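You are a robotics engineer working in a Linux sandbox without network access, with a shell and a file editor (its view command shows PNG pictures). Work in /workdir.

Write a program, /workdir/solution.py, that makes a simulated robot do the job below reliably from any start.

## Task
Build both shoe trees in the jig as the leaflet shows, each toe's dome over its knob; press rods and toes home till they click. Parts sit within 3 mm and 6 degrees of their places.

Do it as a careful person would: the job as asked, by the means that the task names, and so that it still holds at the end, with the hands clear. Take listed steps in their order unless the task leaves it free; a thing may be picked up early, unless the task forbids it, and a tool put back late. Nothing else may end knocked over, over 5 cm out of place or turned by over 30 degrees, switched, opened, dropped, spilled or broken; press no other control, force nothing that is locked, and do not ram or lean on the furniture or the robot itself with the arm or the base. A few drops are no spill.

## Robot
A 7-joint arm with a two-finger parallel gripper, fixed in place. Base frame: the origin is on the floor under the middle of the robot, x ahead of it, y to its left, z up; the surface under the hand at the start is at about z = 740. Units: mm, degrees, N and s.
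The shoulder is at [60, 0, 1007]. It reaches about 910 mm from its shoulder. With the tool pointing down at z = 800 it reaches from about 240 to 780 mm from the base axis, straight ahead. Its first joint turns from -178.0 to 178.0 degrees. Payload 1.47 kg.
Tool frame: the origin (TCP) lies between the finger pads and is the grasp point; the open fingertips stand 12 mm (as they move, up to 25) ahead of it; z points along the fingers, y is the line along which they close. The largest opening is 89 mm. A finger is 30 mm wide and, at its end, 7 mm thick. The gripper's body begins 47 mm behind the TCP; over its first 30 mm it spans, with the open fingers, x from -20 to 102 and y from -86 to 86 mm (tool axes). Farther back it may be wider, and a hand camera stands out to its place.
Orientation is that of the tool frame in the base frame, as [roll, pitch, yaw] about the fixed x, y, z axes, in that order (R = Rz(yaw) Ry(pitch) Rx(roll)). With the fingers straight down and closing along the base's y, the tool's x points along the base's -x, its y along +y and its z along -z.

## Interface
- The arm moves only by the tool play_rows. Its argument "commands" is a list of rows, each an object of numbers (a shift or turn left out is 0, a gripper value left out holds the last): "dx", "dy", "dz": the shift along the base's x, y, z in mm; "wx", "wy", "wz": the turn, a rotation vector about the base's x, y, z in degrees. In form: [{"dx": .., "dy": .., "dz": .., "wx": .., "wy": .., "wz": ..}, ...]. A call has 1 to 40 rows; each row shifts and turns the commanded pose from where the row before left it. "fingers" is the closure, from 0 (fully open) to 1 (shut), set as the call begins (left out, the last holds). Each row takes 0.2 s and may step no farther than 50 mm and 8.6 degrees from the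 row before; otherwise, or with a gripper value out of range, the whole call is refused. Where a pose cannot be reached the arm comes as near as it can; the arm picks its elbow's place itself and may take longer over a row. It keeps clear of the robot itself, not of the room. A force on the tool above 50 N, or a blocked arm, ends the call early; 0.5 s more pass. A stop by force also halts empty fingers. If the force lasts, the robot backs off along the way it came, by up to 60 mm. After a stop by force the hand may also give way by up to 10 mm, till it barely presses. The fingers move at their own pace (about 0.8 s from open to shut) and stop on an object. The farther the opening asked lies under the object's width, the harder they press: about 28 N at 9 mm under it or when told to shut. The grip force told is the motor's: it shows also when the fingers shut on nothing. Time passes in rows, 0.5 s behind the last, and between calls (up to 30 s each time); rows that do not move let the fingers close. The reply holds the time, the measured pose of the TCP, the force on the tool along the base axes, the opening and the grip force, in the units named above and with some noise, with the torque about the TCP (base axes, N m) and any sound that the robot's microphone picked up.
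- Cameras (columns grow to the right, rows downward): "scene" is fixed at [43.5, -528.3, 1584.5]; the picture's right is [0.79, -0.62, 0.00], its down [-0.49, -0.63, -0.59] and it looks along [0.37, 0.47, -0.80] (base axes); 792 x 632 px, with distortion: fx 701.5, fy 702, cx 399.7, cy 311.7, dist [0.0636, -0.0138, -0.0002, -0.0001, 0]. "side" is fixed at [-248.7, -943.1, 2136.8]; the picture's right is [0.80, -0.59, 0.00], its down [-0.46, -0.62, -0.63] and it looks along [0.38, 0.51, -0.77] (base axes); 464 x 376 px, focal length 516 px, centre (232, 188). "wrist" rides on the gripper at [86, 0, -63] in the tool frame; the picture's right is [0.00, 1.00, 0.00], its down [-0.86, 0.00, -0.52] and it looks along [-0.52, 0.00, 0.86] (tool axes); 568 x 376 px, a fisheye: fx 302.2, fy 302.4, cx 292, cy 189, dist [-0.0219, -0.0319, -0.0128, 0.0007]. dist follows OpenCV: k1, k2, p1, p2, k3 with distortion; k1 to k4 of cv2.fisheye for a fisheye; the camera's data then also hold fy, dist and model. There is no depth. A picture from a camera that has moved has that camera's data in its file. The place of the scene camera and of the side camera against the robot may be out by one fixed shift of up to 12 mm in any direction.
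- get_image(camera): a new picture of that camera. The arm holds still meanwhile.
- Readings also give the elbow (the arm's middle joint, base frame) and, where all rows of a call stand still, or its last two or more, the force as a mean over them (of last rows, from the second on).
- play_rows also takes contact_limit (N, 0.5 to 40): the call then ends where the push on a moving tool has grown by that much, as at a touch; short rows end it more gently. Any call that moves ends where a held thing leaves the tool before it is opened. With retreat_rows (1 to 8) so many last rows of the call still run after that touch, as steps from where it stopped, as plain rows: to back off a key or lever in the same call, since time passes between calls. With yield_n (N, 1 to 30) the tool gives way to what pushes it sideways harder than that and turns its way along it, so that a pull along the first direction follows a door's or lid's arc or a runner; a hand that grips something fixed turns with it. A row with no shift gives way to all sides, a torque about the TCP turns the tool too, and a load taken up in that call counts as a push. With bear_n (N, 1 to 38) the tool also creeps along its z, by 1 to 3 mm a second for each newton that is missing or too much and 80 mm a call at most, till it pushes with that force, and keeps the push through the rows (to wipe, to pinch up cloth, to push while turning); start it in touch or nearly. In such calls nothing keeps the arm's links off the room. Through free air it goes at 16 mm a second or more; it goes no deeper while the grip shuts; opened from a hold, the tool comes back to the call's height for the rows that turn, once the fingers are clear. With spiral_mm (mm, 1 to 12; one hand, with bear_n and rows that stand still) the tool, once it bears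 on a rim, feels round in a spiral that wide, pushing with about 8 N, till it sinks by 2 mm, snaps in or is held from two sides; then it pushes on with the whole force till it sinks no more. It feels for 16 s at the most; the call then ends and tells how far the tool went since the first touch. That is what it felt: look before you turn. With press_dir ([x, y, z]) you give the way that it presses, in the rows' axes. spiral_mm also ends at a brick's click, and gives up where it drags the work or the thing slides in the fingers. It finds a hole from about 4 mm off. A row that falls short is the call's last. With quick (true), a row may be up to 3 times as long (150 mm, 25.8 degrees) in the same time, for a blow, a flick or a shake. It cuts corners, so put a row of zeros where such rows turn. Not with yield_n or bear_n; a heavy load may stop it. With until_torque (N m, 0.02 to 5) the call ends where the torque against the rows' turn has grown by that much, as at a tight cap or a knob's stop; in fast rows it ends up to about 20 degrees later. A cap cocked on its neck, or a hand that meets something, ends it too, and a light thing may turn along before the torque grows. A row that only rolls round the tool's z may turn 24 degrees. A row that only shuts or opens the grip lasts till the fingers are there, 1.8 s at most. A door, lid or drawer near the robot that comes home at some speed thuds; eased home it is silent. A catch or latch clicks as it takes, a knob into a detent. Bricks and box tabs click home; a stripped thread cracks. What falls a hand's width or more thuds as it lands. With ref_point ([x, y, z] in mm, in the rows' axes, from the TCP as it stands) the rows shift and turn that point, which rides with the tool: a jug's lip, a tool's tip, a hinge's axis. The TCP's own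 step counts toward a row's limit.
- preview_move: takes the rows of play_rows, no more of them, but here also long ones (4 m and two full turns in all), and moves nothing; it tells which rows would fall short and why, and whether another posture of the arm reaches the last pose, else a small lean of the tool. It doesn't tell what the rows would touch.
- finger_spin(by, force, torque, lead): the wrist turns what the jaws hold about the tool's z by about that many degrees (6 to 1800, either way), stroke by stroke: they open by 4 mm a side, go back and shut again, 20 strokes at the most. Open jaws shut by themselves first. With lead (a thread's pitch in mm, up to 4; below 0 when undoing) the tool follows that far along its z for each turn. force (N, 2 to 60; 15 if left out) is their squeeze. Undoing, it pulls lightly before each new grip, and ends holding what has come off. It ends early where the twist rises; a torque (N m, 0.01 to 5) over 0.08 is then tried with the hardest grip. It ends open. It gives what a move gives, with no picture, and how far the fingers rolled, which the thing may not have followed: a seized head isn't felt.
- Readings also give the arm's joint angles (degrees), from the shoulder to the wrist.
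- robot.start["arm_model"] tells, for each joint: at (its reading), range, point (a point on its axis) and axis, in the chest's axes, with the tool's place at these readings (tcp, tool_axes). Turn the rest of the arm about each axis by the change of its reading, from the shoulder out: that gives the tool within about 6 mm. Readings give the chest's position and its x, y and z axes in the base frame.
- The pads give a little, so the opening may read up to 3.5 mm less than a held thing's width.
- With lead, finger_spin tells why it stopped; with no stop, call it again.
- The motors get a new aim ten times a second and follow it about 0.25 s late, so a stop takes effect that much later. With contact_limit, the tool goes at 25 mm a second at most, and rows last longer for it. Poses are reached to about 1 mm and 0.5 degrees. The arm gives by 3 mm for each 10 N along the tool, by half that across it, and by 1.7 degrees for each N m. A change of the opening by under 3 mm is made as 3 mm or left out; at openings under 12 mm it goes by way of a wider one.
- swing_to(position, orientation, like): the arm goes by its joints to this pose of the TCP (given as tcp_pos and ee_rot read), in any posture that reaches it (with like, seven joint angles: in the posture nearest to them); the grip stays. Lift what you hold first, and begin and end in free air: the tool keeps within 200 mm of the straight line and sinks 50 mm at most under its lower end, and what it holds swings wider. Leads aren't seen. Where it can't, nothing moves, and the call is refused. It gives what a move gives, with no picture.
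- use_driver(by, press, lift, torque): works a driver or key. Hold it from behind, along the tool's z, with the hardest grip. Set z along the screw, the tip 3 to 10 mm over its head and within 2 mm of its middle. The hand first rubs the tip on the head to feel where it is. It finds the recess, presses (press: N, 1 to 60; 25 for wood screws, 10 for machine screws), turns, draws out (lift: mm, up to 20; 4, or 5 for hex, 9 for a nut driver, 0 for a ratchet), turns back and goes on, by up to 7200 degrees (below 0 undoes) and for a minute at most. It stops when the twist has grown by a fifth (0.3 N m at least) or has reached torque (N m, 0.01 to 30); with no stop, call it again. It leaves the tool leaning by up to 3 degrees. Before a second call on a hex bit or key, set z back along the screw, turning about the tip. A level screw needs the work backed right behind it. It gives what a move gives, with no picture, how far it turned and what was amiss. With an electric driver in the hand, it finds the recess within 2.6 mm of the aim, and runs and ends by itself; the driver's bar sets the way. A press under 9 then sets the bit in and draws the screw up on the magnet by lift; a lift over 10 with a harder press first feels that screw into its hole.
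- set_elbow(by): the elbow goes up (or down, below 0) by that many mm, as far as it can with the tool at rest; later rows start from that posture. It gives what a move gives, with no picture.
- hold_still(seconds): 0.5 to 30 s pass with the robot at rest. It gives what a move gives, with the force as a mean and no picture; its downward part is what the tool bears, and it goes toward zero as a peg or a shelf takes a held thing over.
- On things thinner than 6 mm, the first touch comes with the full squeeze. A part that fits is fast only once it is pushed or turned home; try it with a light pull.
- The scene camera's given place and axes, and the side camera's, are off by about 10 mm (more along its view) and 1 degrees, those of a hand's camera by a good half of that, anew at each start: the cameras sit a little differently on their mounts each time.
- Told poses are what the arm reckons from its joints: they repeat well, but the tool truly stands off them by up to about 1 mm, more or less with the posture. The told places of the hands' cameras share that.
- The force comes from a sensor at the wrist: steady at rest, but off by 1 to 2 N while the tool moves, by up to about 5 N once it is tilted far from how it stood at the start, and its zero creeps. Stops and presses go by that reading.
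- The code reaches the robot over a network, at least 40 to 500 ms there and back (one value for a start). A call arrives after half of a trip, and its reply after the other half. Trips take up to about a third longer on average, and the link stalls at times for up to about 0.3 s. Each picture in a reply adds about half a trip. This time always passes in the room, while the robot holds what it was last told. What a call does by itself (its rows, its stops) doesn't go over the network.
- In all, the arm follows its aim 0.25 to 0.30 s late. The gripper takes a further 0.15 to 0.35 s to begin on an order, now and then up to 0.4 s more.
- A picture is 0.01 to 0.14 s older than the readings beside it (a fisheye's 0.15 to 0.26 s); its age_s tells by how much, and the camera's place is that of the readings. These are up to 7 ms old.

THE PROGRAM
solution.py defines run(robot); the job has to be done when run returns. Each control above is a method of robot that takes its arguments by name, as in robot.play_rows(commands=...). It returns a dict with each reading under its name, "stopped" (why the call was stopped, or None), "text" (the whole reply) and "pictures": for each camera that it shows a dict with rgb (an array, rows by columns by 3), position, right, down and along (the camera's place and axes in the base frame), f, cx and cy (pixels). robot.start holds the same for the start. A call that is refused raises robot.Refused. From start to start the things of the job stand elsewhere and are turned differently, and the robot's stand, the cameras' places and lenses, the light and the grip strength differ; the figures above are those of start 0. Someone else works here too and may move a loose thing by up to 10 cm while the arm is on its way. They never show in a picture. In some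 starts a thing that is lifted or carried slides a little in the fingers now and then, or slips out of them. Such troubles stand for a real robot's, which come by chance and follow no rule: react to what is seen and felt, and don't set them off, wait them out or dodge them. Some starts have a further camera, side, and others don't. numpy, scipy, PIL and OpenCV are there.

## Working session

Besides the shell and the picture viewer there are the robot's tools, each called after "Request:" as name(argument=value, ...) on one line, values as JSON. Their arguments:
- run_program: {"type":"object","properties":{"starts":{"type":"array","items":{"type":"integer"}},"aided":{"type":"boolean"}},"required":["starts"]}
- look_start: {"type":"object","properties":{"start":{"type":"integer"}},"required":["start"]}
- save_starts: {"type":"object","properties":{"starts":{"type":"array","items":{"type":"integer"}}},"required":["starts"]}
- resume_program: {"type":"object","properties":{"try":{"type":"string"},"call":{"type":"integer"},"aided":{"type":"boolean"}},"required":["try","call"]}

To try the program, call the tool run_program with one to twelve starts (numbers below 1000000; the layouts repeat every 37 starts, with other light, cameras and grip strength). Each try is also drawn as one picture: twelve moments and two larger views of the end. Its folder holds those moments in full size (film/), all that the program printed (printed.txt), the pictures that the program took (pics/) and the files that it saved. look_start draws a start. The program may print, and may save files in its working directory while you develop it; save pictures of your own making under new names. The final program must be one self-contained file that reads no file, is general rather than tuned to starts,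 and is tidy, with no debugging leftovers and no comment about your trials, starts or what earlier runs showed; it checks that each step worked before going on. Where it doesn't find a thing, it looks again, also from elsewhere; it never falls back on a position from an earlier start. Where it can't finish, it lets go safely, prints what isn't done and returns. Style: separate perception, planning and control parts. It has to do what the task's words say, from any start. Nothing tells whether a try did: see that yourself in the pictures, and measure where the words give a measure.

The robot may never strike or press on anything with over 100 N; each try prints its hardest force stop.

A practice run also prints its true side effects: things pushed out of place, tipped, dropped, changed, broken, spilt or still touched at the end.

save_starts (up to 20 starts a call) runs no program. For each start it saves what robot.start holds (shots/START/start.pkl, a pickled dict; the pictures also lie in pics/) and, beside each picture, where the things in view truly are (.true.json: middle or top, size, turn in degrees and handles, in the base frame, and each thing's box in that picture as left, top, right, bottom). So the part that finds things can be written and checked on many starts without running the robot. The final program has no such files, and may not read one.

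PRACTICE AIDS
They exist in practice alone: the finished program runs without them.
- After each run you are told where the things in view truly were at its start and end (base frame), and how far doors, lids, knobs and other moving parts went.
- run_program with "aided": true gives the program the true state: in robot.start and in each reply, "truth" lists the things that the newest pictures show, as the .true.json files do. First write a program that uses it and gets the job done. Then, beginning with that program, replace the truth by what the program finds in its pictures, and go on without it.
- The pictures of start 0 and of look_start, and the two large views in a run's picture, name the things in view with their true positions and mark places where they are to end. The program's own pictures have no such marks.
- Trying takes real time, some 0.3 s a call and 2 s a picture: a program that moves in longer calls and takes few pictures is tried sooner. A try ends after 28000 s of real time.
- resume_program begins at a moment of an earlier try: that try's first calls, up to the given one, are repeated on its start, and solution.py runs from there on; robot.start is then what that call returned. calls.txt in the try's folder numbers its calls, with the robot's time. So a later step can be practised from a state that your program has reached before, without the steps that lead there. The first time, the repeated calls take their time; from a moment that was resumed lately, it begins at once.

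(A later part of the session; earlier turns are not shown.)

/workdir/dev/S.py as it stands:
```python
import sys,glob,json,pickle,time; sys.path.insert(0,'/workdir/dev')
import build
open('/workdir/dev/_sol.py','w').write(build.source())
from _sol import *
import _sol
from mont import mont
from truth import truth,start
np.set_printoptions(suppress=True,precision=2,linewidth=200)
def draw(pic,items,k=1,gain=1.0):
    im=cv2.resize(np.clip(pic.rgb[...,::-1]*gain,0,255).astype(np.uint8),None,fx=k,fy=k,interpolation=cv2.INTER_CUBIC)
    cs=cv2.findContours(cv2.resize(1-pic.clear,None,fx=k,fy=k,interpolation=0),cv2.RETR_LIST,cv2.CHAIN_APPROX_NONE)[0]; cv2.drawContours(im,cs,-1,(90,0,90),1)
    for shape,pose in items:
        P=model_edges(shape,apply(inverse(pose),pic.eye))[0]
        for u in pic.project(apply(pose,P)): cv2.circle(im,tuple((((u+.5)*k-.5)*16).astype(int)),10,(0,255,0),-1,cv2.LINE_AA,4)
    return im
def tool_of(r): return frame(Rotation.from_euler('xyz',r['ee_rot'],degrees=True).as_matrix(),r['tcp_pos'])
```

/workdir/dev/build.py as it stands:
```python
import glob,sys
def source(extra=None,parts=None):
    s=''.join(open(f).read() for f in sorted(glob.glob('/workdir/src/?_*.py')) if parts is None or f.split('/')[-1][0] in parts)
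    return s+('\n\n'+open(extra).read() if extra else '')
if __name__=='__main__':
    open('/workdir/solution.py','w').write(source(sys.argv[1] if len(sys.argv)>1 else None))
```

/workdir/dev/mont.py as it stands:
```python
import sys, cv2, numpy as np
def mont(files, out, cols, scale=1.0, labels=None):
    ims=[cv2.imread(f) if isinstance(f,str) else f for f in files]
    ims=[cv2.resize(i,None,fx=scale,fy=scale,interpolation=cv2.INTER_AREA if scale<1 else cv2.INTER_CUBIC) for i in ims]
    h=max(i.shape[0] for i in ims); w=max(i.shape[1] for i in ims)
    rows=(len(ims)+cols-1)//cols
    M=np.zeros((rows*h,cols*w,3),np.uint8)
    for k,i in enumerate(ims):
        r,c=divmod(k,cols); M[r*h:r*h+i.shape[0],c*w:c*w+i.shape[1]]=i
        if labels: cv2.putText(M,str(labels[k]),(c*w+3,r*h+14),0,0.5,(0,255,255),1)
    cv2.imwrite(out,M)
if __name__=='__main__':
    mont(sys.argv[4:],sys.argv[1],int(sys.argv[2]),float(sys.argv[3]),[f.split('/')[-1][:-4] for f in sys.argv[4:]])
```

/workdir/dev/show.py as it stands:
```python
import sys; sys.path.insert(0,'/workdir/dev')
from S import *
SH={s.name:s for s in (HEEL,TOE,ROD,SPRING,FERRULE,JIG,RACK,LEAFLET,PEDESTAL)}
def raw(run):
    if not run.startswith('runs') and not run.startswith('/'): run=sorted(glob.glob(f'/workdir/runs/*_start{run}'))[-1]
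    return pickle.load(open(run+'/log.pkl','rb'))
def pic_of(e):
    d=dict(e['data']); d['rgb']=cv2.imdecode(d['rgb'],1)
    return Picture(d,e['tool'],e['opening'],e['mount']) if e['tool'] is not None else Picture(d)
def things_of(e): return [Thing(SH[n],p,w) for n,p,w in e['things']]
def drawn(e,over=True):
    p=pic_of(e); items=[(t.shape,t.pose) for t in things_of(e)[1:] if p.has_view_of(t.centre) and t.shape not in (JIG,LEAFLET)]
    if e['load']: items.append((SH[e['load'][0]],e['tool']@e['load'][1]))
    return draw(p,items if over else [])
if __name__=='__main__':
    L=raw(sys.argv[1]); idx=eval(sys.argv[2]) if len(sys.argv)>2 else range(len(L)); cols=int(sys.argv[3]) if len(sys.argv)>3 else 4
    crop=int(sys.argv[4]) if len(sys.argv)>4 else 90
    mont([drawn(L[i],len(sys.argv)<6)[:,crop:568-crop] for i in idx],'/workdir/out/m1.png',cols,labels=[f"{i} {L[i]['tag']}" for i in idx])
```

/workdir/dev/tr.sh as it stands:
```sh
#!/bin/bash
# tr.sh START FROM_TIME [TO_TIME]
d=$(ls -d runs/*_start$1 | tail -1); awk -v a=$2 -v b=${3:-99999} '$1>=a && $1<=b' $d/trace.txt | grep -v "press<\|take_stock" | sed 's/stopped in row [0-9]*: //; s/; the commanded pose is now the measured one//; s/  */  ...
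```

```bash
cd /workdir && cat src/c_see.py
```

```text
# ======================================================================================
# Perception
# ======================================================================================

MOUNT = frame(np.array([[0, -0.85604, -0.51691], [1, 0, 0], [0, -0.51691, 0.85604]]), (86.2, 0, -63.7))


def fingertip(opening):
    """How far the fingertips stand ahead of the TCP; they swing forward as they shut."""
    return float(np.interp(opening, (0, 10, 22, 45, 67, 89), (23.5, 24.0, 24.2, 22.7, 18.3, 11.5)))


class Lens:
    """Maps points in a camera's frame to pixels, and pixels to rays."""

    def __init__(self, data):
        self.focal = np.array([data['f'], data.get('fy', data['f'])])
        self.middle = np.array([data['cx'], data['cy']])
        self.fisheye = data.get('model') == 'fisheye'
        dist = np.asarray(data.get('dist', np.zeros(5)), float)
        self.terms = np.r_[dist[3::-1], 1] if self.fisheye else np.r_[dist[4], dist[1], dist[0], 1]

    def project(self, points):
        off_axis = np.hypot(points[..., 0], points[..., 1]) + 1e-9
        r = np.minimum(np.arctan2(off_axis, points[..., 2]), 1.25)
        r = r if self.fisheye else np.tan(r)
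        return points[..., :2] * (r * np.polyval(self.terms, r * r) / off_axis)[..., None] * self.focal + self.middle

    def rays(self, pixels):
        xy = (np.asarray(pixels, float) - self.middle) / self.focal
        seen = np.linalg.norm(xy, axis=-1, keepdims=True) + 1e-9
        r = seen
        for _ in range(8):
            r = np.minimum(seen / np.polyval(self.terms, r * r), 1.25)
        angle = r if self.fisheye else np.arctan(r)
        return np.concatenate([xy / seen * np.sin(angle), np.cos(angle)], -1)


class Picture:
    """One picture with its camera's pose, and which of its pixels show the room and not the hand."""

    def __init__(self, data, tool=None, opening=None, mount_error=np.eye(4)):
        self.rgb = np.asarray(data['rgb'], np.float32)
        self.lens = Lens(data)
        axes = Rotation.from_matrix(np.array([data['right'], data['down'], data['along']]).T).as_matrix()
        self.told = frame(axes, data['position'])
        self.tool = None
        if tool is not None:
            self.tool = frame(axes @ MOUNT[:3, :3].T, tool[:3, 3])
            self.told = self.tool @ MOUNT
        self.opening = opening
        self._masks = None
        self.correct(mount_error)

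    def correct(self, mount_error):
        self.pose = self.told @ mount_error
        self.eye = self.pose[:3, 3]
        self.clear = np.ones(self.rgb.shape[:2], np.uint8)
        if self.lens.fisheye:
            rows, columns = np.indices(self.clear.shape)
            self.clear[np.hypot(columns - self.lens.middle[0], rows - self.lens.middle[1]) > 283] = 0
        if self.tool is not None:
            self._hide_fingers()

    def _hide_fingers(self):
        tip, inner = fingertip(self.opening), self.opening / 2
        parts = (((inner, inner + 7), (tip - 45, tip)), ((inner, inner + 13), (tip - 45, tip - 15)),
                 ((inner, inner + 24), (tip - 60, tip - 36)))
        for side, (ys, zs) in itertools.product((-1, 1), parts):
            corners = list(itertools.product((-16, 16), side * np.array(ys), zs))
            self.clear[self.covered([apply(self.tool, corners)], 2)] = 0

    def covered(self, solids, margin=0):
        """The pixels that convex solids cover."""
        mask = np.zeros(self.rgb.shape[:2], np.uint8)
        for points in solids:
            outline = self.project(along_loop(rim_of(points, self.eye), count=60)[0]).round().astype(np.int32)
            cv2.fillPoly(mask, [outline], 1)
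            cv2.polylines(mask, [outline], True, 1, 2 * margin + 1)
        return mask > 0

    def project(self, points):
        return self.lens.project(apply(inverse(self.pose), points))

    def on_level(self, pixels, z):
        """Where the rays through these pixels meet the level plane at height z."""
        rays = self.lens.rays(pixels) @ self.pose[:3, :3].T
        return self.eye + rays * ((z - self.eye[2]) / np.minimum(rays[..., 2:], -1e-3))

    def sample(self, image, pixels, outside=0):
        columns, rows = np.moveaxis(np.rint(pixels).astype(int), -1, 0)
        inside = (columns >= 0) & (columns < image.shape[1]) & (rows >= 0) & (rows < image.shape[0])
        return np.where(inside, image[rows * inside, columns * inside], outside)

    def shows(self, points):
        return self.sample(self.clear, self.project(points)) > 0

    def has_view_of(self, point):
        return bool(self.shows(point)) and angle_between(point - self.eye, self.pose[:3, 2]) < 48

    def mask(self, *colours):
        if self._masks is None:
            self._masks = colour_masks(self.rgb)
        return np.any([self._masks[colour] for colour in colours], axis=0)


def colour_masks(rgb):
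    """Sorts pixels by their colour against that of the table top, the bluest large surface; that takes out the light's tint."""
    logs = np.log(cv2.GaussianBlur(rgb, (0, 0), 0.9) + 4)
    red, blue, light = logs[..., 0] - logs[..., 1], logs[..., 2] - logs[..., 1], logs.mean(2)
    lit = light >= min(3.8, np.median(light))
    bluest = lit & (np.abs(blue - red - np.percentile((blue - red)[lit], 93)) < 0.08)
    red, blue, level = red - np.median(red[bluest]), blue - np.median(blue[bluest]), np.median(light[bluest])
    table = (np.hypot(red, blue) < 0.09) & (light > level - 0.6)
    weight = cv2.blur(table.astype(np.float32), (61, 61))
    around = (cv2.blur(light * table, (61, 61)) + 0.02 * level) / (weight + 0.02)
    ruddy = red > 0.19 - 0.55 * blue
    dark = (light < around - 0.42) & (np.hypot(red - 0.08, blue + 0.08) < 0.2)
    return dict(table=table & ~dark, dark=dark,
                green=(red < -0.08) & (blue < -0.09) & (red + blue < -0.27),
                wood=ruddy & (red > 0.33) & (red < 0.4 - 1.1 * blue),
                beige=~ruddy & (red > 0.2) & (blue < -0.3) & (blue > -0.68),
                brass=~ruddy & (red > 0.1) & (blue <= -0.68),
                grey=~table & ~dark & (np.hypot(red - 0.15, blue + 0.15) < 0.14))


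# ---- Fitting a shape to the edges in pictures ----------------------------------------

# For each cue, the weights of log red, green and blue in a measure that falls across its outline.
CUES = dict(wood=(1, -1, 0), green=(-1, 1, 0), beige=(0.6, 0.2, -0.8), brass=(0, 0.6, -0.6),
            paper=(0.8, 0, -0.5), dark=(-0.15, -0.15, -0.15), any=(0, 0, 0))


def rim_of(points, eye):
    """The corners of a convex solid that make its outline as seen from the eye, in order."""
    ahead = unit(points.mean(0) - eye)
    right = unit(np.cross(ahead, X if abs(ahead[0]) < 0.7 else Y))
    rays = points - eye
    flat = np.c_[rays @ right, rays @ np.cross(ahead, right)] / np.maximum(rays @ ahead, 1.0)[:, None]
    return points[cv2.convexHull(np.float32(flat * 1000), returnPoints=False).ravel()]


def along_loop(corners, step=None, count=None):
    """Evenly spaced points on a closed outline, with its direction at each."""
    sides = np.roll(corners, -1, 0) - corners
    ends = np.cumsum(np.linalg.norm(sides, axis=1) + 1e-9)
    count = count or max(8, int(ends[-1] / step))
    at = (np.arange(count) + 0.5) * ends[-1] / count
    side = np.searchsorted(ends, at)
    direction = unit(sides[side])
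    return corners[side] + sides[side] - direction * (ends[side] - at)[:, None], direction


def behind(points, rim, eye):
    """Which of the points lie, as seen from the eye, inside the outline given by a rim."""
    planes = unit(np.cross(rim - eye, np.roll(rim, -1, 0) - eye))
    planes *= np.sign(planes @ (rim.mean(0) - eye))[:, None]
    return (unit(points - eye) @ planes.T).min(1) > -0.006


def model_edges(shape, eye):
    """Points on the edges that show from the eye, each edge's direction, a point inside it, and its cue."""
    step = max(0.012 * distance(eye, shape.centre), 1.0)
    rims = [rim_of(points, eye) for points, _ in shape.solids]
    found = []
    for k, (solid, cue) in enumerate(shape.solids):
        points, directions = along_loop(rims[k], step)
        keep = np.ones(len(points), bool)
        for other in set(range(len(rims))) - {k}:
            if other > 0 or shape is HEEL:
                keep &= ~behind(points, rims[other], eye)
        found.append((points[keep], directions[keep], solid.mean(0), cue))
    for marking in shape.markings:
        middle = marking.corners.mean(0)
        if unit(eye - middle) @ marking.normal > 0.3:
            found.append((*along_loop(marking.corners, step * 0.7), middle, marking.cue))
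    return [np.vstack([np.broadcast_to(CUES[part[3]] if k == 3 else part[k], part[0].shape) for part in found])
            for k in range(4)]


def find_edges(picture, pixels, normals, cues, reach):
    """Looks along each normal for the edge that suits the cue: its offset in pixels, and whether there is one."""
    steps = np.arange(-reach - 3, reach + 3.01, 0.5)
    grid = (pixels[:, None] + normals[:, None] * steps[None, :, None]).astype(np.float32)
    across = (normals[:, None, ::-1] * (1, -1)).astype(np.float32)
    colours = sum(cv2.remap(picture.rgb, grid + k * across, None, cv2.INTER_LINEAR, borderMode=cv2.BORDER_REPLICATE)
                  for k in (-1, 0, 1)) / 3
    slope = np.linalg.norm(gaussian_filter1d(colours, 1.5, axis=1, order=1), axis=2)
    logs = np.log(gaussian_filter1d(colours, 1.0, axis=1) + 6)
    change = logs[:, 2:-10] - logs[:, 10:-2]
    fall = np.where(cues.any(1)[:, None], np.einsum('nsc,nc->ns', change, cues), np.abs(change).mean(2) / 2)
    inner = slope[:, 6:-6]
    peaks = (inner >= slope[:, 5:-7]) & (inner >= slope[:, 7:-5]) & (fall > 0.05)
    merit = peaks * np.sqrt(inner) * np.minimum(fall, 0.25) * (1 - 0.5 * (steps[6:-6] / reach) ** 2)
    best, rows = merit.argmax(1) + 6, np.arange(len(pixels))
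    left, top, right = slope[rows, best - 1], slope[rows, best], slope[rows, best + 1]
    offsets = steps[best] + 0.5 * np.clip(0.5 * (left - right) / (left - 2 * top + right - 1e-9), -1, 1)
    return offsets, (merit.max(1) > 0) & (picture.sample(picture.clear, pixels + normals * offsets[:, None]) > 0)


@dataclass
class Match:
    """The edges of one shape found in one picture."""
    points: np.ndarray
    pixels: np.ndarray
    normals: np.ndarray
    sought: int


def blocked(eye, points, things):
    """Which points are hidden from the eye by the boxes of things."""
    hidden = np.zeros(len(points), bool)
    for pose, half in (box for thing in things for box in thing.boxes):
        start, ends = apply(inverse(pose), eye), apply(inverse(pose), points)
        crossings = (np.array([-half, half])[:, None] - start) / (ends - start + 1e-9)
        enter, leave = crossings.min(0).max(1), crossings.max(0).min(1)
        hidden |= (enter < leave) & (enter < 1) & (leave > 0)
    return hidden


def match_edges(picture, shape, in_camera, reach, others=()):
    points, directions, insides, cues = model_edges(shape, inverse(in_camera)[:3, 3])
    pixels, ahead, inside = (picture.lens.project(apply(in_camera, p)) for p in (points, points + 0.2 * directions, insides))
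    normals = unit((ahead - pixels)[:, ::-1] * (1, -1))
    normals *= np.where(np.sum(normals * (pixels - inside), 1) < 0, -1, 1)[:, None]
    seen = np.all([picture.sample(picture.clear, pixels + k * normals) > 0 for k in (-2, 0, 2)], axis=0)
    seen &= ~blocked(picture.eye, apply(picture.pose @ in_camera, points), others)
    points, pixels, normals, cues = points[seen], pixels[seen], normals[seen], cues[seen]
    if not seen.any():
        return Match(points, pixels, normals, 0)
    offsets, found = find_edges(picture, pixels, normals, cues, reach)
    return Match(points[found], (pixels + normals * offsets[:, None])[found], normals[found], len(points))


@dataclass
class Fit:
    values: np.ndarray
    support: float             # the share of the edges in view that were found where they should be
    edges: int                 # how many edge points those are
    sought: int                # and how many were in view


def fit_edges(pictures, shape, in_cameras, spreads, reaches, start=None, others=()):
    """Finds the parameters that lay a shape on its edges in each picture.

    in_cameras(values) gives the shape's pose in each camera; spreads tells how far each value may be from 0.
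    One more value is fitted along with them: by how many pixels blur makes outlines look wider.
    """
    spreads = np.r_[spreads, 0.4]
    values = np.zeros(len(spreads)) if start is None else np.r_[start, 0]

    def misses(at):
        return at[-1] + np.concatenate([np.sum((picture.lens.project(apply(pose, match.points)) - match.pixels) * match.normals, 1)
                                        for picture, pose, match in zip(pictures, in_cameras(at), matches)])

    for reach in reaches:
        matches = [match_edges(picture, shape, pose, reach, others) for picture, pose in zip(pictures, in_cameras(values))]
        miss = misses(values)
        slopes = np.array([(misses(values + 0.01 * step) - miss) / 0.01 for step in np.eye(len(values))]).T
        step = np.zeros(len(values))
        for scale in np.geomspace(reach / 2, max(0.5, reach / 6), 5):
            weights = 1 / (1 + ((miss + slopes @ step) / scale) ** 2) / max(1.0, reach / 4) ** 2
            firmness = slopes.T @ (slopes * weights[:, None]) + np.diag(spreads ** -2.0)
            step = -np.linalg.solve(firmness, slopes.T @ (weights * miss) + values / spreads ** 2)
        values = np.r_[(values + step)[:-1], np.clip(values[-1] + step[-1], -1, 1)]
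    good, sought = float(np.sum(1 / (1 + (misses(values) / 1.5) ** 4))), sum(match.sought for match in matches)
    return Fit(values, good / max(1, sought), int(good), sought)


def coiling(picture, pose, others=()):
    """How clearly, from 0 to 1, a picture shows the stripes of a spring's coils at a pose."""
    centre, axis = pose[:3, 3], pose[:3, 2]
    across = unit(np.cross(axis, centre - picture.eye))
    points = centre + np.arange(-18, 18, 0.4)[:, None] * axis + np.linspace(-4.5, 4.5, 5)[:, None, None] * across
    light = np.log(cv2.remap(picture.rgb, np.float32(picture.project(points)), None, cv2.INTER_LINEAR).mean(2) + 20)
    stripes = np.abs(gaussian_filter1d(light, 1) - gaussian_filter1d(light, 5))
    stripes = stripes[picture.shows(points) & ~blocked(picture.eye, points.reshape(-1, 3), others).reshape(stripes.shape)]
    return np.interp(np.percentile(stripes, 60), (0.015, 0.06), (0, 1)) if len(stripes) > 100 else 0.0


def refine(pictures, shape, pose, spreads, reaches, others=(), axes=np.eye(4)):
    """Improves a pose by shifts along, and turns about, the given axes through the shape's centre."""
    pivot = frame(axes[:3, :3], apply(pose, shape.centre))
    rest = inverse(pivot) @ pose
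    to_cameras = [inverse(picture.pose) @ pivot for picture in pictures]
    fit = fit_edges(pictures, shape, lambda values: [to_camera @ nudge(values) @ rest for to_camera in to_cameras],
                    spreads, reaches, others=others)
    pose = pivot @ nudge(fit.values) @ rest
    if shape is SPRING:        # its outline is ragged, so its coils count too
        beside = [other for other in others if distance(other.centre[:2], pose[:2, 3]) > 5]
        fit.support += 0.5 * (1 - fit.support) * np.mean([coiling(picture, pose, beside) for picture in pictures])
    return pose, fit


def calibrate(pictures, jig_pose, mount_error):
    """Finds how the hand's camera sits on its mount, and the jig's pose, from several pictures of the jig."""
    known = np.r_[mount_error[:3, 3], rotation_between(np.eye(4), mount_error)]
    views = [inverse(picture.told) @ jig_pose for picture in pictures]

    def in_cameras(values):
        return [inverse(nudge(values[:6] + values[12 + 6 * k:18 + 6 * k])) @ view @ nudge(values[6:12])
                for k, view in enumerate(views)]

    spreads = np.r_[10, 10, 10, 1, 1, 1, 30, 30, 1.0, 0.05, 0.05, 10, np.tile([0.3, 0.3, 0.3, 0.04, 0.04, 0.04], len(views))]
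    fit = fit_edges(pictures, JIG, in_cameras, spreads, (30, 20, 10, 5, 3, 2, 2),
                    np.r_[known, np.zeros(len(spreads) - 6)])
    return nudge(fit.values[:6]), jig_pose @ nudge(fit.values[6:12]), fit


# ---- Finding things without knowing where they are -----------------------------------

def blobs(mask, smallest):
    """The connected patches of a mask, each with its holes filled, as (pixels, outline)."""
    closed = cv2.morphologyEx(mask.astype(np.uint8), cv2.MORPH_CLOSE, np.ones((3, 3), np.uint8))
    for outline in cv2.findContours(closed, cv2.RETR_EXTERNAL, cv2.CHAIN_APPROX_NONE)[0]:
        if cv2.contourArea(outline) >= smallest:
            yield cv2.drawContours(np.zeros_like(closed), [outline], -1, 1, -1)


def guesses(picture, patch, shape, rest, level, count):
    """The poses of a shape, resting on a level in a given way, whose outlines lie best on a patch's rim."""
    unknown = picture.clear == 0
    inward = cv2.distanceTransform(patch, cv2.DIST_L2, 3)
    outward = cv2.distanceTransform(((patch == 0) & ~unknown).astype(np.uint8), cv2.DIST_L2, 3)
    inside = np.argwhere(patch)[:, ::-1]
    middle = inside.mean(0)
    seeds = inside[((inside - inside[0]) % max(1, int(np.sqrt(len(inside)) / 14)) == 0).all(1)]
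    height = apply(shape.resting(rest, 0, 0, 0, level), shape.centre)[2]
    spot = picture.on_level(middle, height)
    size = shape.radius * picture.lens.focal[0] / distance(picture.eye, spot)
    cost = np.where(unknown, 0.1, np.minimum(inward / size, 0.2) + np.minimum(2 * outward / size, 0.6))
    found = []
    for yaw in range(0, shape.turn_range(rest), 12):
        rim = rim_of(apply(shape.resting(rest, *spot[:2], yaw, level), shape.points), picture.eye)
        outline = along_loop(picture.project(rim), count=36)[0] - middle
        costs = picture.sample(cost, seeds[:, None] + outline, 0.15).mean(1)
        found.append((costs.min(), *picture.on_level(seeds[costs.argmin()], height)[:2], yaw))
    chosen = []
    for guess in sorted(found):
        if all(abs(wrap(other[3] - guess[3])) > 30 for other in chosen):
            chosen.append(guess)
    return [shape.resting(rest, *guess[1:], level) for guess in chosen[:count]]


def find_jig(picture):
    """The best pose for the jig in a picture, with its fit; None where nothing green is of its size."""
    green = picture.mask('green') & (picture.clear > 0)
    near_green = cv2.dilate(green.astype(np.uint8), np.ones((7, 7), np.uint8))
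    best = None
    for patch in blobs(near_green, 300):
        spots = picture.on_level(np.argwhere((patch > 0) & green)[:, ::-1], TABLE_Z + PLATE_HEIGHT)
        middle, sides, angle = cv2.minAreaRect(np.float32(spots[:, :2]))
        if not (150 < max(sides) < 330 and 70 < min(sides) < 170):
            continue
        for yaw in angle + np.array([0, 180]) + (90 if sides[1] > sides[0] else 0):
            pose, fit = refine([picture], JIG, shift(*middle, TABLE_Z) @ turn(Z, yaw),
                               (30, 30, 10, 0.5, 0.5, 20), (16, 8, 4, 3, 2))
            if best is None or fit.support > best[1].support:
                best = shift(*pose[:2, 3], TABLE_Z) @ turn(Z, heading(pose[:, 0])), fit
    return best


def find_table(pictures):
    """The outline of the blue table top, as far as the pictures show it."""
    spots = []
    for picture in pictures:
        blue = cv2.erode((picture.mask('table') & (picture.clear > 0)).astype(np.uint8), np.ones((9, 9), np.uint8))
        for patch in blobs(blue, 15000):
            spots.append(picture.on_level(np.argwhere(patch)[::7, ::-1], TABLE_Z))
    return cv2.convexHull(np.float32(np.vstack(spots)[:, :2])) if spots else None


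def inside_by(outline, point):
    return cv2.pointPolygonTest(outline, (float(point[0]), float(point[1])), True)


def find_leaflet(pictures, jig):
    """The leaflet's pose, from the straight line near the jig along which paper meets the table; or None."""
    spots = []
    for picture in pictures:
        by_table = cv2.dilate(picture.mask('table').astype(np.uint8), np.ones((5, 5), np.uint8)) > 0
        paper = cv2.morphologyEx(picture.mask('grey').astype(np.uint8), cv2.MORPH_OPEN, np.ones((3, 3), np.uint8))
        for patch in blobs(paper & picture.clear, 1200):
            spots.append(picture.on_level(np.argwhere((patch > 0) & by_table)[:, ::-1], TABLE_Z))
    if not spots:
        return None
    spots = np.unique((np.vstack(spots) / 3).round(), axis=0) * 3
    best = 25, None
    for yaw in np.arange(-40, 40):
        local = apply(inverse(jig @ turn(Z, yaw)), spots)
        for y in np.arange(-330, -70, 3):
            cells = np.unique((local[np.abs(local[:, 1] - y) < 3, 0] / 6).round()) * 6
            cells = cells[np.abs(cells - np.median(cells)) < 0.75 * LEAFLET_WIDTH] if len(cells) else cells
            if len(cells) > best[0]:
                best = len(cells), jig @ turn(Z, yaw) @ shift((cells[1] + cells[-2]) / 2, y) @ turn(X, LEAFLET_LEAN)
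    return None if best[1] is None else refine(pictures, LEAFLET, best[1], (30, 30, 0.3, 0.1, 0.1, 30), (6, 3, 2))[0]


def overlap(thing, other):
    """Whether either thing has its middle inside the other."""
    return any(np.all((low <= point) & (point <= high))
               for a, b in ((thing, other), (other, thing))
               for point in [apply(inverse(a.pose), b.centre)] for low, high in a.shape.boxes)


def patches_of(picture, shapes, solids, outline, level):
    """The patches within an outline that have the shapes' colour and about their size, and are none of the solids."""
    colours = picture.mask(*shapes[0].colours) & (picture.clear > 0) & ~picture.covered(solids, 2)
    for patch in blobs(colours, 12):
        middle = np.argwhere(patch)[:, ::-1].mean(0)
        spot = picture.on_level(middle, level + 15)
        area = patch.sum() * (distance(spot, picture.eye) / picture.lens.focal[0]) ** 2
        slant = angle_between(spot - picture.eye, -Z)
        if slant < 62 and inside_by(outline, spot) > -25 and any(0.3 < area / shape.area < 3.5 for shape in shapes):
            yield slant, picture, patch


def explain(pictures, picture, patch, shapes, known, level):
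    """The thing, resting on a level or propped up from it, that best accounts for a patch; and how well, from 0 to 1."""
    def judged(shape, rest, pose, views, reaches, propped=False):
        spreads = (30, 30, 15, 15, 15, 30) if propped else shape.freedom(pose)
        pose, fit = refine(views, shape, pose, spreads, reaches, known * (len(views) > 1))
        outline = picture.covered(Thing(shape, pose).solids) & (picture.clear > 0)
        shared = np.sum(outline & (patch > 0))
        likeness = (shared / max(1, outline.sum()) * shared / patch.sum()) ** 0.35
        if distance(picture.eye, pose[:3, 3]) > 260:
            odds = 1.0 if rest == 'upright' else shape.toppled
        else:
            odds = 0.7 + 0.3 * coiling(picture, pose) if shape is SPRING else 1.0
        return fit.support * likeness * odds - 0.08 * propped, shape, rest, pose

    def score_of(trial):
        return trial[0]

    trials = [judged(shape, rest, pose, [picture], (8, 4, 2)) for shape in shapes for rest in shape.rests
              for pose in guesses(picture, patch, shape, rest, level, 8 if shape is HEEL and rest == 'upright' else 2)]
    best = sorted(trials, key=score_of)[-4:]
    views = [view for view in pictures if view is picture or view.has_view_of(best[-1][3][:3, 3])]
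    trials = [judged(*trial[1:], views, (4, 2)) for trial in best]
    if len(views) > 1 and max(map(score_of, trials)) < 0.8:
        trials += [judged(*trial[1:], views, (20, 12, 8, 4, 2), True) for trial in best[-2:] if trial[1] is not FERRULE]
    score, shape, _, pose = max(trials, key=score_of)
    return Thing(shape, pose), score


def find_things(pictures, shapes, known, table, supports=()):
    """The things of these shapes, all of one colour, that rest on the table or on the supports; the surest first."""
    found = []
    for support in (None, *supports):
        outline, level = table, TABLE_Z
        if support:
            outline, level = cv2.convexHull(np.float32(support.solids[0][:, :2])), support.solids[0][:, 2].max()
        solids = [solid for thing in known for solid in thing.solids[thing is support:]]
        patches = [patch for picture in pictures for patch in patches_of(picture, shapes, solids, outline, level)]
        for _, picture, patch in sorted(patches, key=lambda entry: entry[0]):
            taken = picture.covered([solid for thing, score in found if score > 0.7 for solid in thing.solids], 2)
            if np.sum(patch & ~taken) > 0.35 * patch.sum():
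                found.append(explain(pictures, picture, patch & ~taken, shapes, known, level))
    chosen = []
    for thing, score in sorted(found, key=lambda entry: -entry[1]):
        if score > 0.55 and not any(overlap(thing, other) for other in known + chosen):
            chosen.append(thing)
    return chosen


def presence(pictures, thing):
    """The share of a thing's outline, as far as it is in view, that has its colour in the best of the pictures."""
    shares = []
    for picture in pictures:
        outline = picture.covered(thing.solids) & (picture.clear > 0)
        if picture.has_view_of(thing.centre) and outline.any():
            shares.append(picture.mask(*thing.shape.colours)[outline].mean())
    return float(np.mean(shares)) if shares else 0.0


def racked(shape, rack):
    """The rods or springs as they would stand in the rack."""
    y, z = (-RACK_ROW, 5 + ROD_LENGTH / 2) if shape is ROD else (RACK_ROW, RACK_HEIGHT + SPRING_LENGTH / 2)
    return [Thing(shape, rack @ shift(x, y, z), 'racked') for x in RACK_PLACES]


def find_rack(pictures, known, table):
    """The rack, turned so that its rods are in the right row; or None."""
    for rack in find_things(pictures, [RACK], known, table):
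        rack.pose = max((rack.pose, rack.pose @ turn(Z, 180)),
                        key=lambda pose: sum(presence(pictures, rod) for rod in racked(ROD, pose)))
        return rack
    return None
```

```bash
cd /workdir && python3 dev/show.py 60 "[62,63,64,65,66,67,68,69]" 4 60 && cat dev/t_refind.py && cat dev/log.py | head -120
```

```text
# replays the searches after each drop of the drop harness
import sys,re; sys.path.insert(0,'/workdir/dev')
from show import *
from _sol import PARTS
st=pickle.load(open(sorted(glob.glob('/workdir/shots/*/start.pkl'))[0],'rb'))
class R: start=st
def truths(e): tr=e['truth']; return tr['things'] if isinstance(tr,dict) else tr or []
for run in sys.argv[1:]:
    L=raw(run); seen=set()
    for line in open(run+'/trace.txt'):
        m=re.search(r'LANDED (\w+) .* pics (\d+) (\d+)',line)
        if not m or m[2] in seen: continue
        seen.add(m[2]); a=int(m[2]); w=Scout(R); e=L[a]; w.things=things_of(e); w.table=e['table']; w.jig=w.known(JIG)[0]
        shape=SH[m[1]]; w.missing=lambda s,n=len(w.known(shape))+1: n-len(w.known(s)) if s is shape else 0
        old=list(w.things); t0=time.time()
        for g in ([a,a+1],range(a+2,a+7)):
            if w.missing(shape)>0 and g[-1]<int(m[3]): w.take_stock([pic_of(L[i]) for i in g])
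        T=[t for i in range(a,min(a+7,len(L))) for t in truths(L[i]) if m[1] in t['name'].replace('spring ferrule','ferrule')]
        for th in [t for t in w.things if not any(t is o for o in old)] or [None]:
            if th is None: print(run[5:],a,m[1],'NONE'); continue
            t=min(T,key=lambda t:distance(t['centre'],th.centre))
            print(run[5:],a,th.shape.name,th.where,'err',(th.centre-t['centre']).round(1),'z %.0f'%(th.centre[2]-740),'tilt',round(angle_between(th.pose[:3,2],Z)),t.get('tilt'),'%.1fs'%(time.time()-t0))
import pickle as _pk, sys as _sys, time as _tm
np.set_printoptions(suppress=True,precision=1,linewidth=220)
_LOG=[]; _W={}; _OUT=open('trace.txt','w',buffering=1)
def _p(*a): print(f"{_W['w'].hand.reply['t']:.0f}" if 'w' in _W and hasattr(_W['w'],'hand') else '',*a,file=_OUT)
_print=print
def print(*a,**k):
    _print(*a,**k)
    if 'file' not in k: _p('##',*a)
def _stack():
    f=_sys._getframe(2); n=[]
    while f:
        if f.f_code.co_name[0] not in '_<' and f.f_code.co_name!='run': n.append(f.f_code.co_name)
        if f.f_code.co_name=='run': break
        f=f.f_back
    return n
def _wrap(c,n,after=None,before=None):
    o=getattr(c,n) if c else globals()[n]
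    def _f(*a,**k):
        if before: before(*a,**k)
        try: r=o(*a,**k)
        except Trouble as e:
            if n in('travel',): _p('  !travel',e,a[1][:3,3],a[1][:3,2].round(2))
            raise
        if after: after(r,*a,**k)
        return r
    setattr(c,n,_f) if c else globals().__setitem__(n,_f)
_wrap(Scout,'__init__',before=lambda s,r:_W.update(w=s))
_gi=None
def _pic(r,h,camera='wrist'):
    w=_W['w']; d=_W['last']; tr=d.get('truth'); d=dict(d['pictures'][camera]); d['rgb']=cv2.imencode('.png',np.asarray(d['rgb']))[1]
    _LOG.append(dict(tag='<'.join(_stack()[:3]),t=h.reply['t'],data=d,tool=h.pose if camera=='wrist' else None,opening=h.opening,mount=h.mount_error,truth=tr,table=w.table,
        things=[(t.shape.name,t.pose,t.where) for t in w.things],load=w.load and (w.load.shape.name,w.load.pose)))
    if tr and w.load:
        c=apply(h.pose@w.load.pose,w.load.shape.centre); T=tr['things'] if isinstance(tr,dict) else tr
        T=[t for t in T if w.load.shape.name in t['name'].replace('spring ferrule','ferrule')]
        if T:
            t=min(T,key=lambda t:distance(t['centre'],c)); _p('   truth-est(tool)',(np.array(t['centre'])-c)@h.pose[:3,:3],'tilt',t.get('tilt'),round(angle_between((h.pose@w.load.pose)[:3,2],Z),1))
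def _picb(h,camera='wrist'):
    if not hasattr(h.robot,'_patched'):
        class R:
            _patched=1
            def __init__(s,r): s.r=r
            def __getattr__(s,n): return getattr(s.r,n)
            def get_image(s,**k): _W['last']=s.r.get_image(**k); return _W['last']
        h.robot=R(h.robot)
_wrap(Hand,'picture',_pic,_picb)
def _rows(r,h,steps,**k):
    st=_stack(); rp=h.reply
    if r or rp.get('heard') or 'press' in st[:1] or 'set_opening' in st[:1] and k.get('fingers')==1:
        _p('  ','<'.join([s for s in st if s not in('line','follow')][:2]),h.pose[:3,3],'F',h.force,'w',h.opening,(r or '').replace("the force on the tool changed by as much as was asked; the commanded pose now lies on the row's line, as far along as the tool got",'TOUCH')[:150],rp.get('heard',''),h.joints.round() if r and 'blocked' in r else '')
_wrap(Hand,'rows',_rows)
_wrap(Hand,'swing',lambda r,h,*a:_p('   swing',r,h.joints.round()) if not r else None)
def _ref(r,pictures,shape,*a,**k):
    st=_stack()
    if st[0] in('confirm','inspect','measure_load'): _p(f'  #{len(_LOG)-1}','<'.join(st[:2]),shape.name,r[1].values,round(r[1].support,2),r[1].sought)
_wrap(None,'refine',_ref)
_wrap(None,'explain',lambda r,*a:_p('   explain',r[0].shape.name,r[0].centre,r[0].pose[2,:3].round(1),round(r[1],2)) if r[1]>0.3 else None)
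_wrap(None,'calibrate',lambda r,*a:_p('cal',r[2].values[:6],round(r[2].support,2)))
_wrap(Scout,'travel')
_wrap(Handler,'approach',before=lambda w,th,tr:_p('approach',th.shape.name,th.centre,'cost',round(tr.cost,1),'final',tr.final,'w',tr.grip.width,'z',tr.tool[:3,2].round(1)))
_wrap(Handler,'put_down',before=lambda w,tool:_p('put_down',(tool@w.load.pose)[:3,3],(tool@w.load.pose)[2,:3].round(1),'z',tool[:3,2].round(1)))
def _ins(r,w,base,place): _p(' inserted',(inverse(base.pose@place)@w.load_pose())[:3,3],'w',w.hand.opening,'tilt',round(angle_between(w.load_pose()[:3,2],Z),1))
_wrap(Builder,'insert',_ins)
_run=run
def run(robot):
    t0=_tm.process_time()
    try: _run(robot)
    finally:
        _p('END cpu',round(_tm.process_time()-t0)); _pk.dump(_LOG,open('log.pkl','wb'))
_wrap(Handler,'drag',before=lambda w,th:_p('drag',th.shape.name,th.centre))
```

View /workdir/out/m1.png

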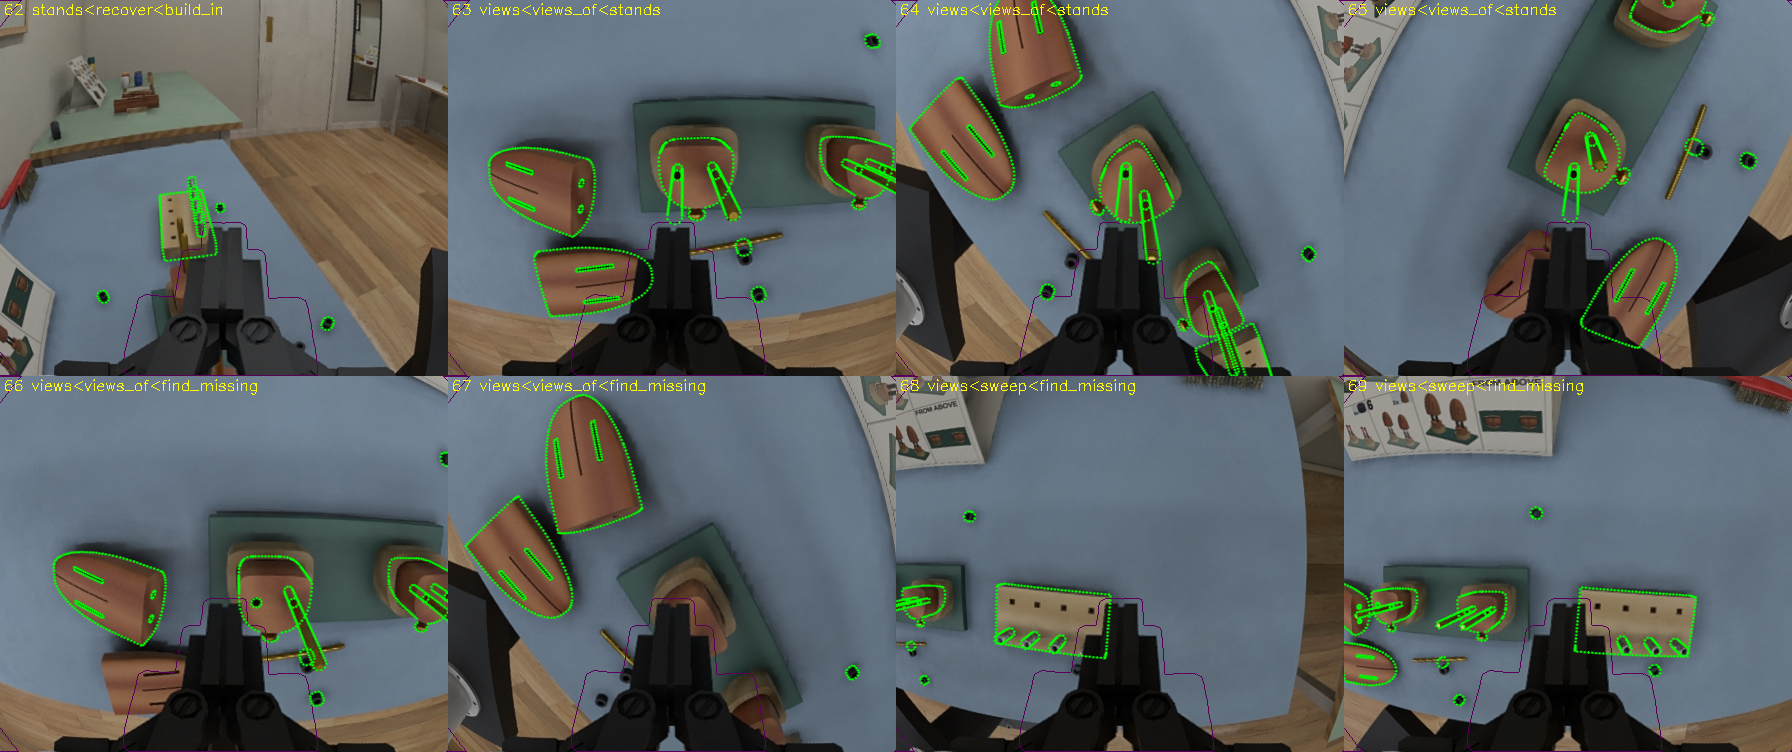

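```bash
cd /workdir && W=170 dev/tr.sh 60 0 | grep -n "LANDED\|NOT FOUND\|DROP\|Trouble" | head -30; python3 dev/build.py >/dev/null; cat dev/S.py; grep -n "explain rod" runs/024_start60/trace.txt | head -20
```

```text
46:116 DROP heel [ 82.1 -20.6 99. ]
48:120 ## Trouble with a heel: it slipped in the fingers.
55:159 LANDED heel [ 213. -142.5 34.8] tilt 0 found pics 19 24
93:277 DROP rod [-165.7 -38.1 271.2]
96:281 ## Trouble with a rod: it slipped in the fingers.
115:338 LANDED rod [-178.9 18.9 21.3] tilt 69 found pics 37 49
153:467 DROP rod [ 88.6 0.1 233.5]
156:471 ## Trouble with a rod: it slipped in the fingers.
188:564 LANDED rod [ 31.2 101.3 3.3] tilt 90 NOT FOUND pics 62 82
281:824 DROP ferrule [-131.9 28.7 188.3]
284:827 ## Trouble with a ferrule: it slipped in the fingers.
312:891 LANDED ferrule [-356.4 1.4 34.2] tilt 90 found pics 119 133
317:914 ## Trouble with a ferrule: it was not between the fingers.
339:985 ## Trouble with a ferrule: it was not between the fingers.
363:1058 ## Trouble with a ferrule: it was not between the fingers.
385:1128 ## Trouble with a ferrule: it was not between the fingers.
405:1206 ## Trouble with a ferrule: it was not between the fingers.
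426:1280 ## Trouble with a ferrule: it was not between the fingers.
446:1361 ## Trouble with a ferrule: it was not between the fingers.
466:1438 ## Trouble with a ferrule: it was not between the fingers.
501:1558 ## Trouble with a ferrule: it was not between the fingers.
515:1621 ## Trouble with a ferrule: it was not between the fingers.
539:1693 ## Trouble with a ferrule: it was not between the fingers.
550:1744 ## Trouble with a ferrule: it was not between the fingers.
574:1819 ## Trouble with a ferrule: it was not between the fingers.
588:1887 ## Trouble with a ferrule: it was not between the fingers.
602:1951 ## Trouble with a ferrule: it was not between the fingers.
import sys,glob,json,pickle,time; sys.path.insert(0,'/workdir/dev')
import build
open('/workdir/dev/_sol.py','w').write(build.source())
from _sol import *
import _sol
from mont import mont
from truth import truth,start
np.set_printoptions(suppress=True,precision=2,linewidth=200)
def draw(pic,items,k=1,gain=1.0):
    im=cv2.resize(np.clip(pic.rgb[...,::-1]*gain,0,255).astype(np.uint8),None,fx=k,fy=k,interpolation=cv2.INTER_CUBIC)
    cs=cv2.findContours(cv2.resize(1-pic.clear,None,fx=k,fy=k,interpolation=0),cv2.RETR_LIST,cv2.CHAIN_APPROX_NONE)[0]; cv2.drawContours(im,cs,-1,(90,0,90),1)
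    for shape,pose in items:
        P=model_edges(shape,apply(inverse(pose),pic.eye))[0]
        for u in pic.project(apply(pose,P)): cv2.circle(im,tuple((((u+.5)*k-.5)*16).astype(int)),10,(0,255,0),-1,cv2.LINE_AA,4)
    return im
def tool_of(r): return frame(Rotation.from_euler('xyz',r['ee_rot'],degrees=True).as_matrix(),r['tcp_pos'])
111:304    explain rod [561.8 125.  743.5] [0. 1. 0.] 0.71
115:338    explain rod [558.5 143.6 743.6] [0. 1. 0.] 0.63
116:338    explain rod [564.7 130.1 752.6] [-0.1  0.9  0.3] 0.65
117:338    explain rod [572.5 105.  743.6] [-0.  1. -0.] 0.61
118:338    explain rod [573.5 108.5 760.2] [-0.   0.9  0.3] 0.72
190:539    explain rod [394.2 177.6 743.5] [ 0.  1. -0.] 0.41
191:539    explain rod [394.2 177.6 743.5] [ 0.  1. -0.] 0.41
192:539    explain rod [394.2 177.6 743.5] [ 0.  1. -0.] 0.41
216:604    explain rod [388.7 181.6 743.5] [-0.  1.  0.] 0.46
217:604    explain rod [388.7 181.6 743.5] [-0.  1.  0.] 0.46
218:604    explain rod [388.7 181.6 743.5] [-0.  1.  0.] 0.46
```

```bash
cd /workdir && python3 dev/show.py 62 "[111,112,113,114,115,116,117,118,119,120,121,122]" 4 60; W=170 dev/tr.sh 62 0 | grep -n "LANDED\|NOT FOUND\|DROP\|Trouble" | head -30
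```

```text
60:142 DROP rod [-214.7 -111.1 160.6]
62:145 ## Trouble with a rod: it slipped in the fingers.
81:170 LANDED rod [-230.5 -163.4 25. ] tilt 116 found pics 24 29
85:177 ## Trouble with a rod: it is not where it was.
200:334 ## Trouble with a rod: it is not where it was.
275:500 ## Trouble with a rod: the hand cannot get at it.
350:662 DROP spring [-151.1 -82.6 158.1]
353:666 ## Trouble with a spring: it slipped in the fingers.
484:779 LANDED spring [-151.4 -82.5 21.1] tilt 0 NOT FOUND pics 111 133
624:966 DROP ferrule [-81.3 -9.2 187.6]
627:970 ## Trouble with a ferrule: it slipped in the fingers.
653:1018 LANDED ferrule [ 27.4 -232.8 6.5] tilt 90 found pics 159 171
663:1038 ## Trouble with a ferrule: it slipped in the fingers.
```

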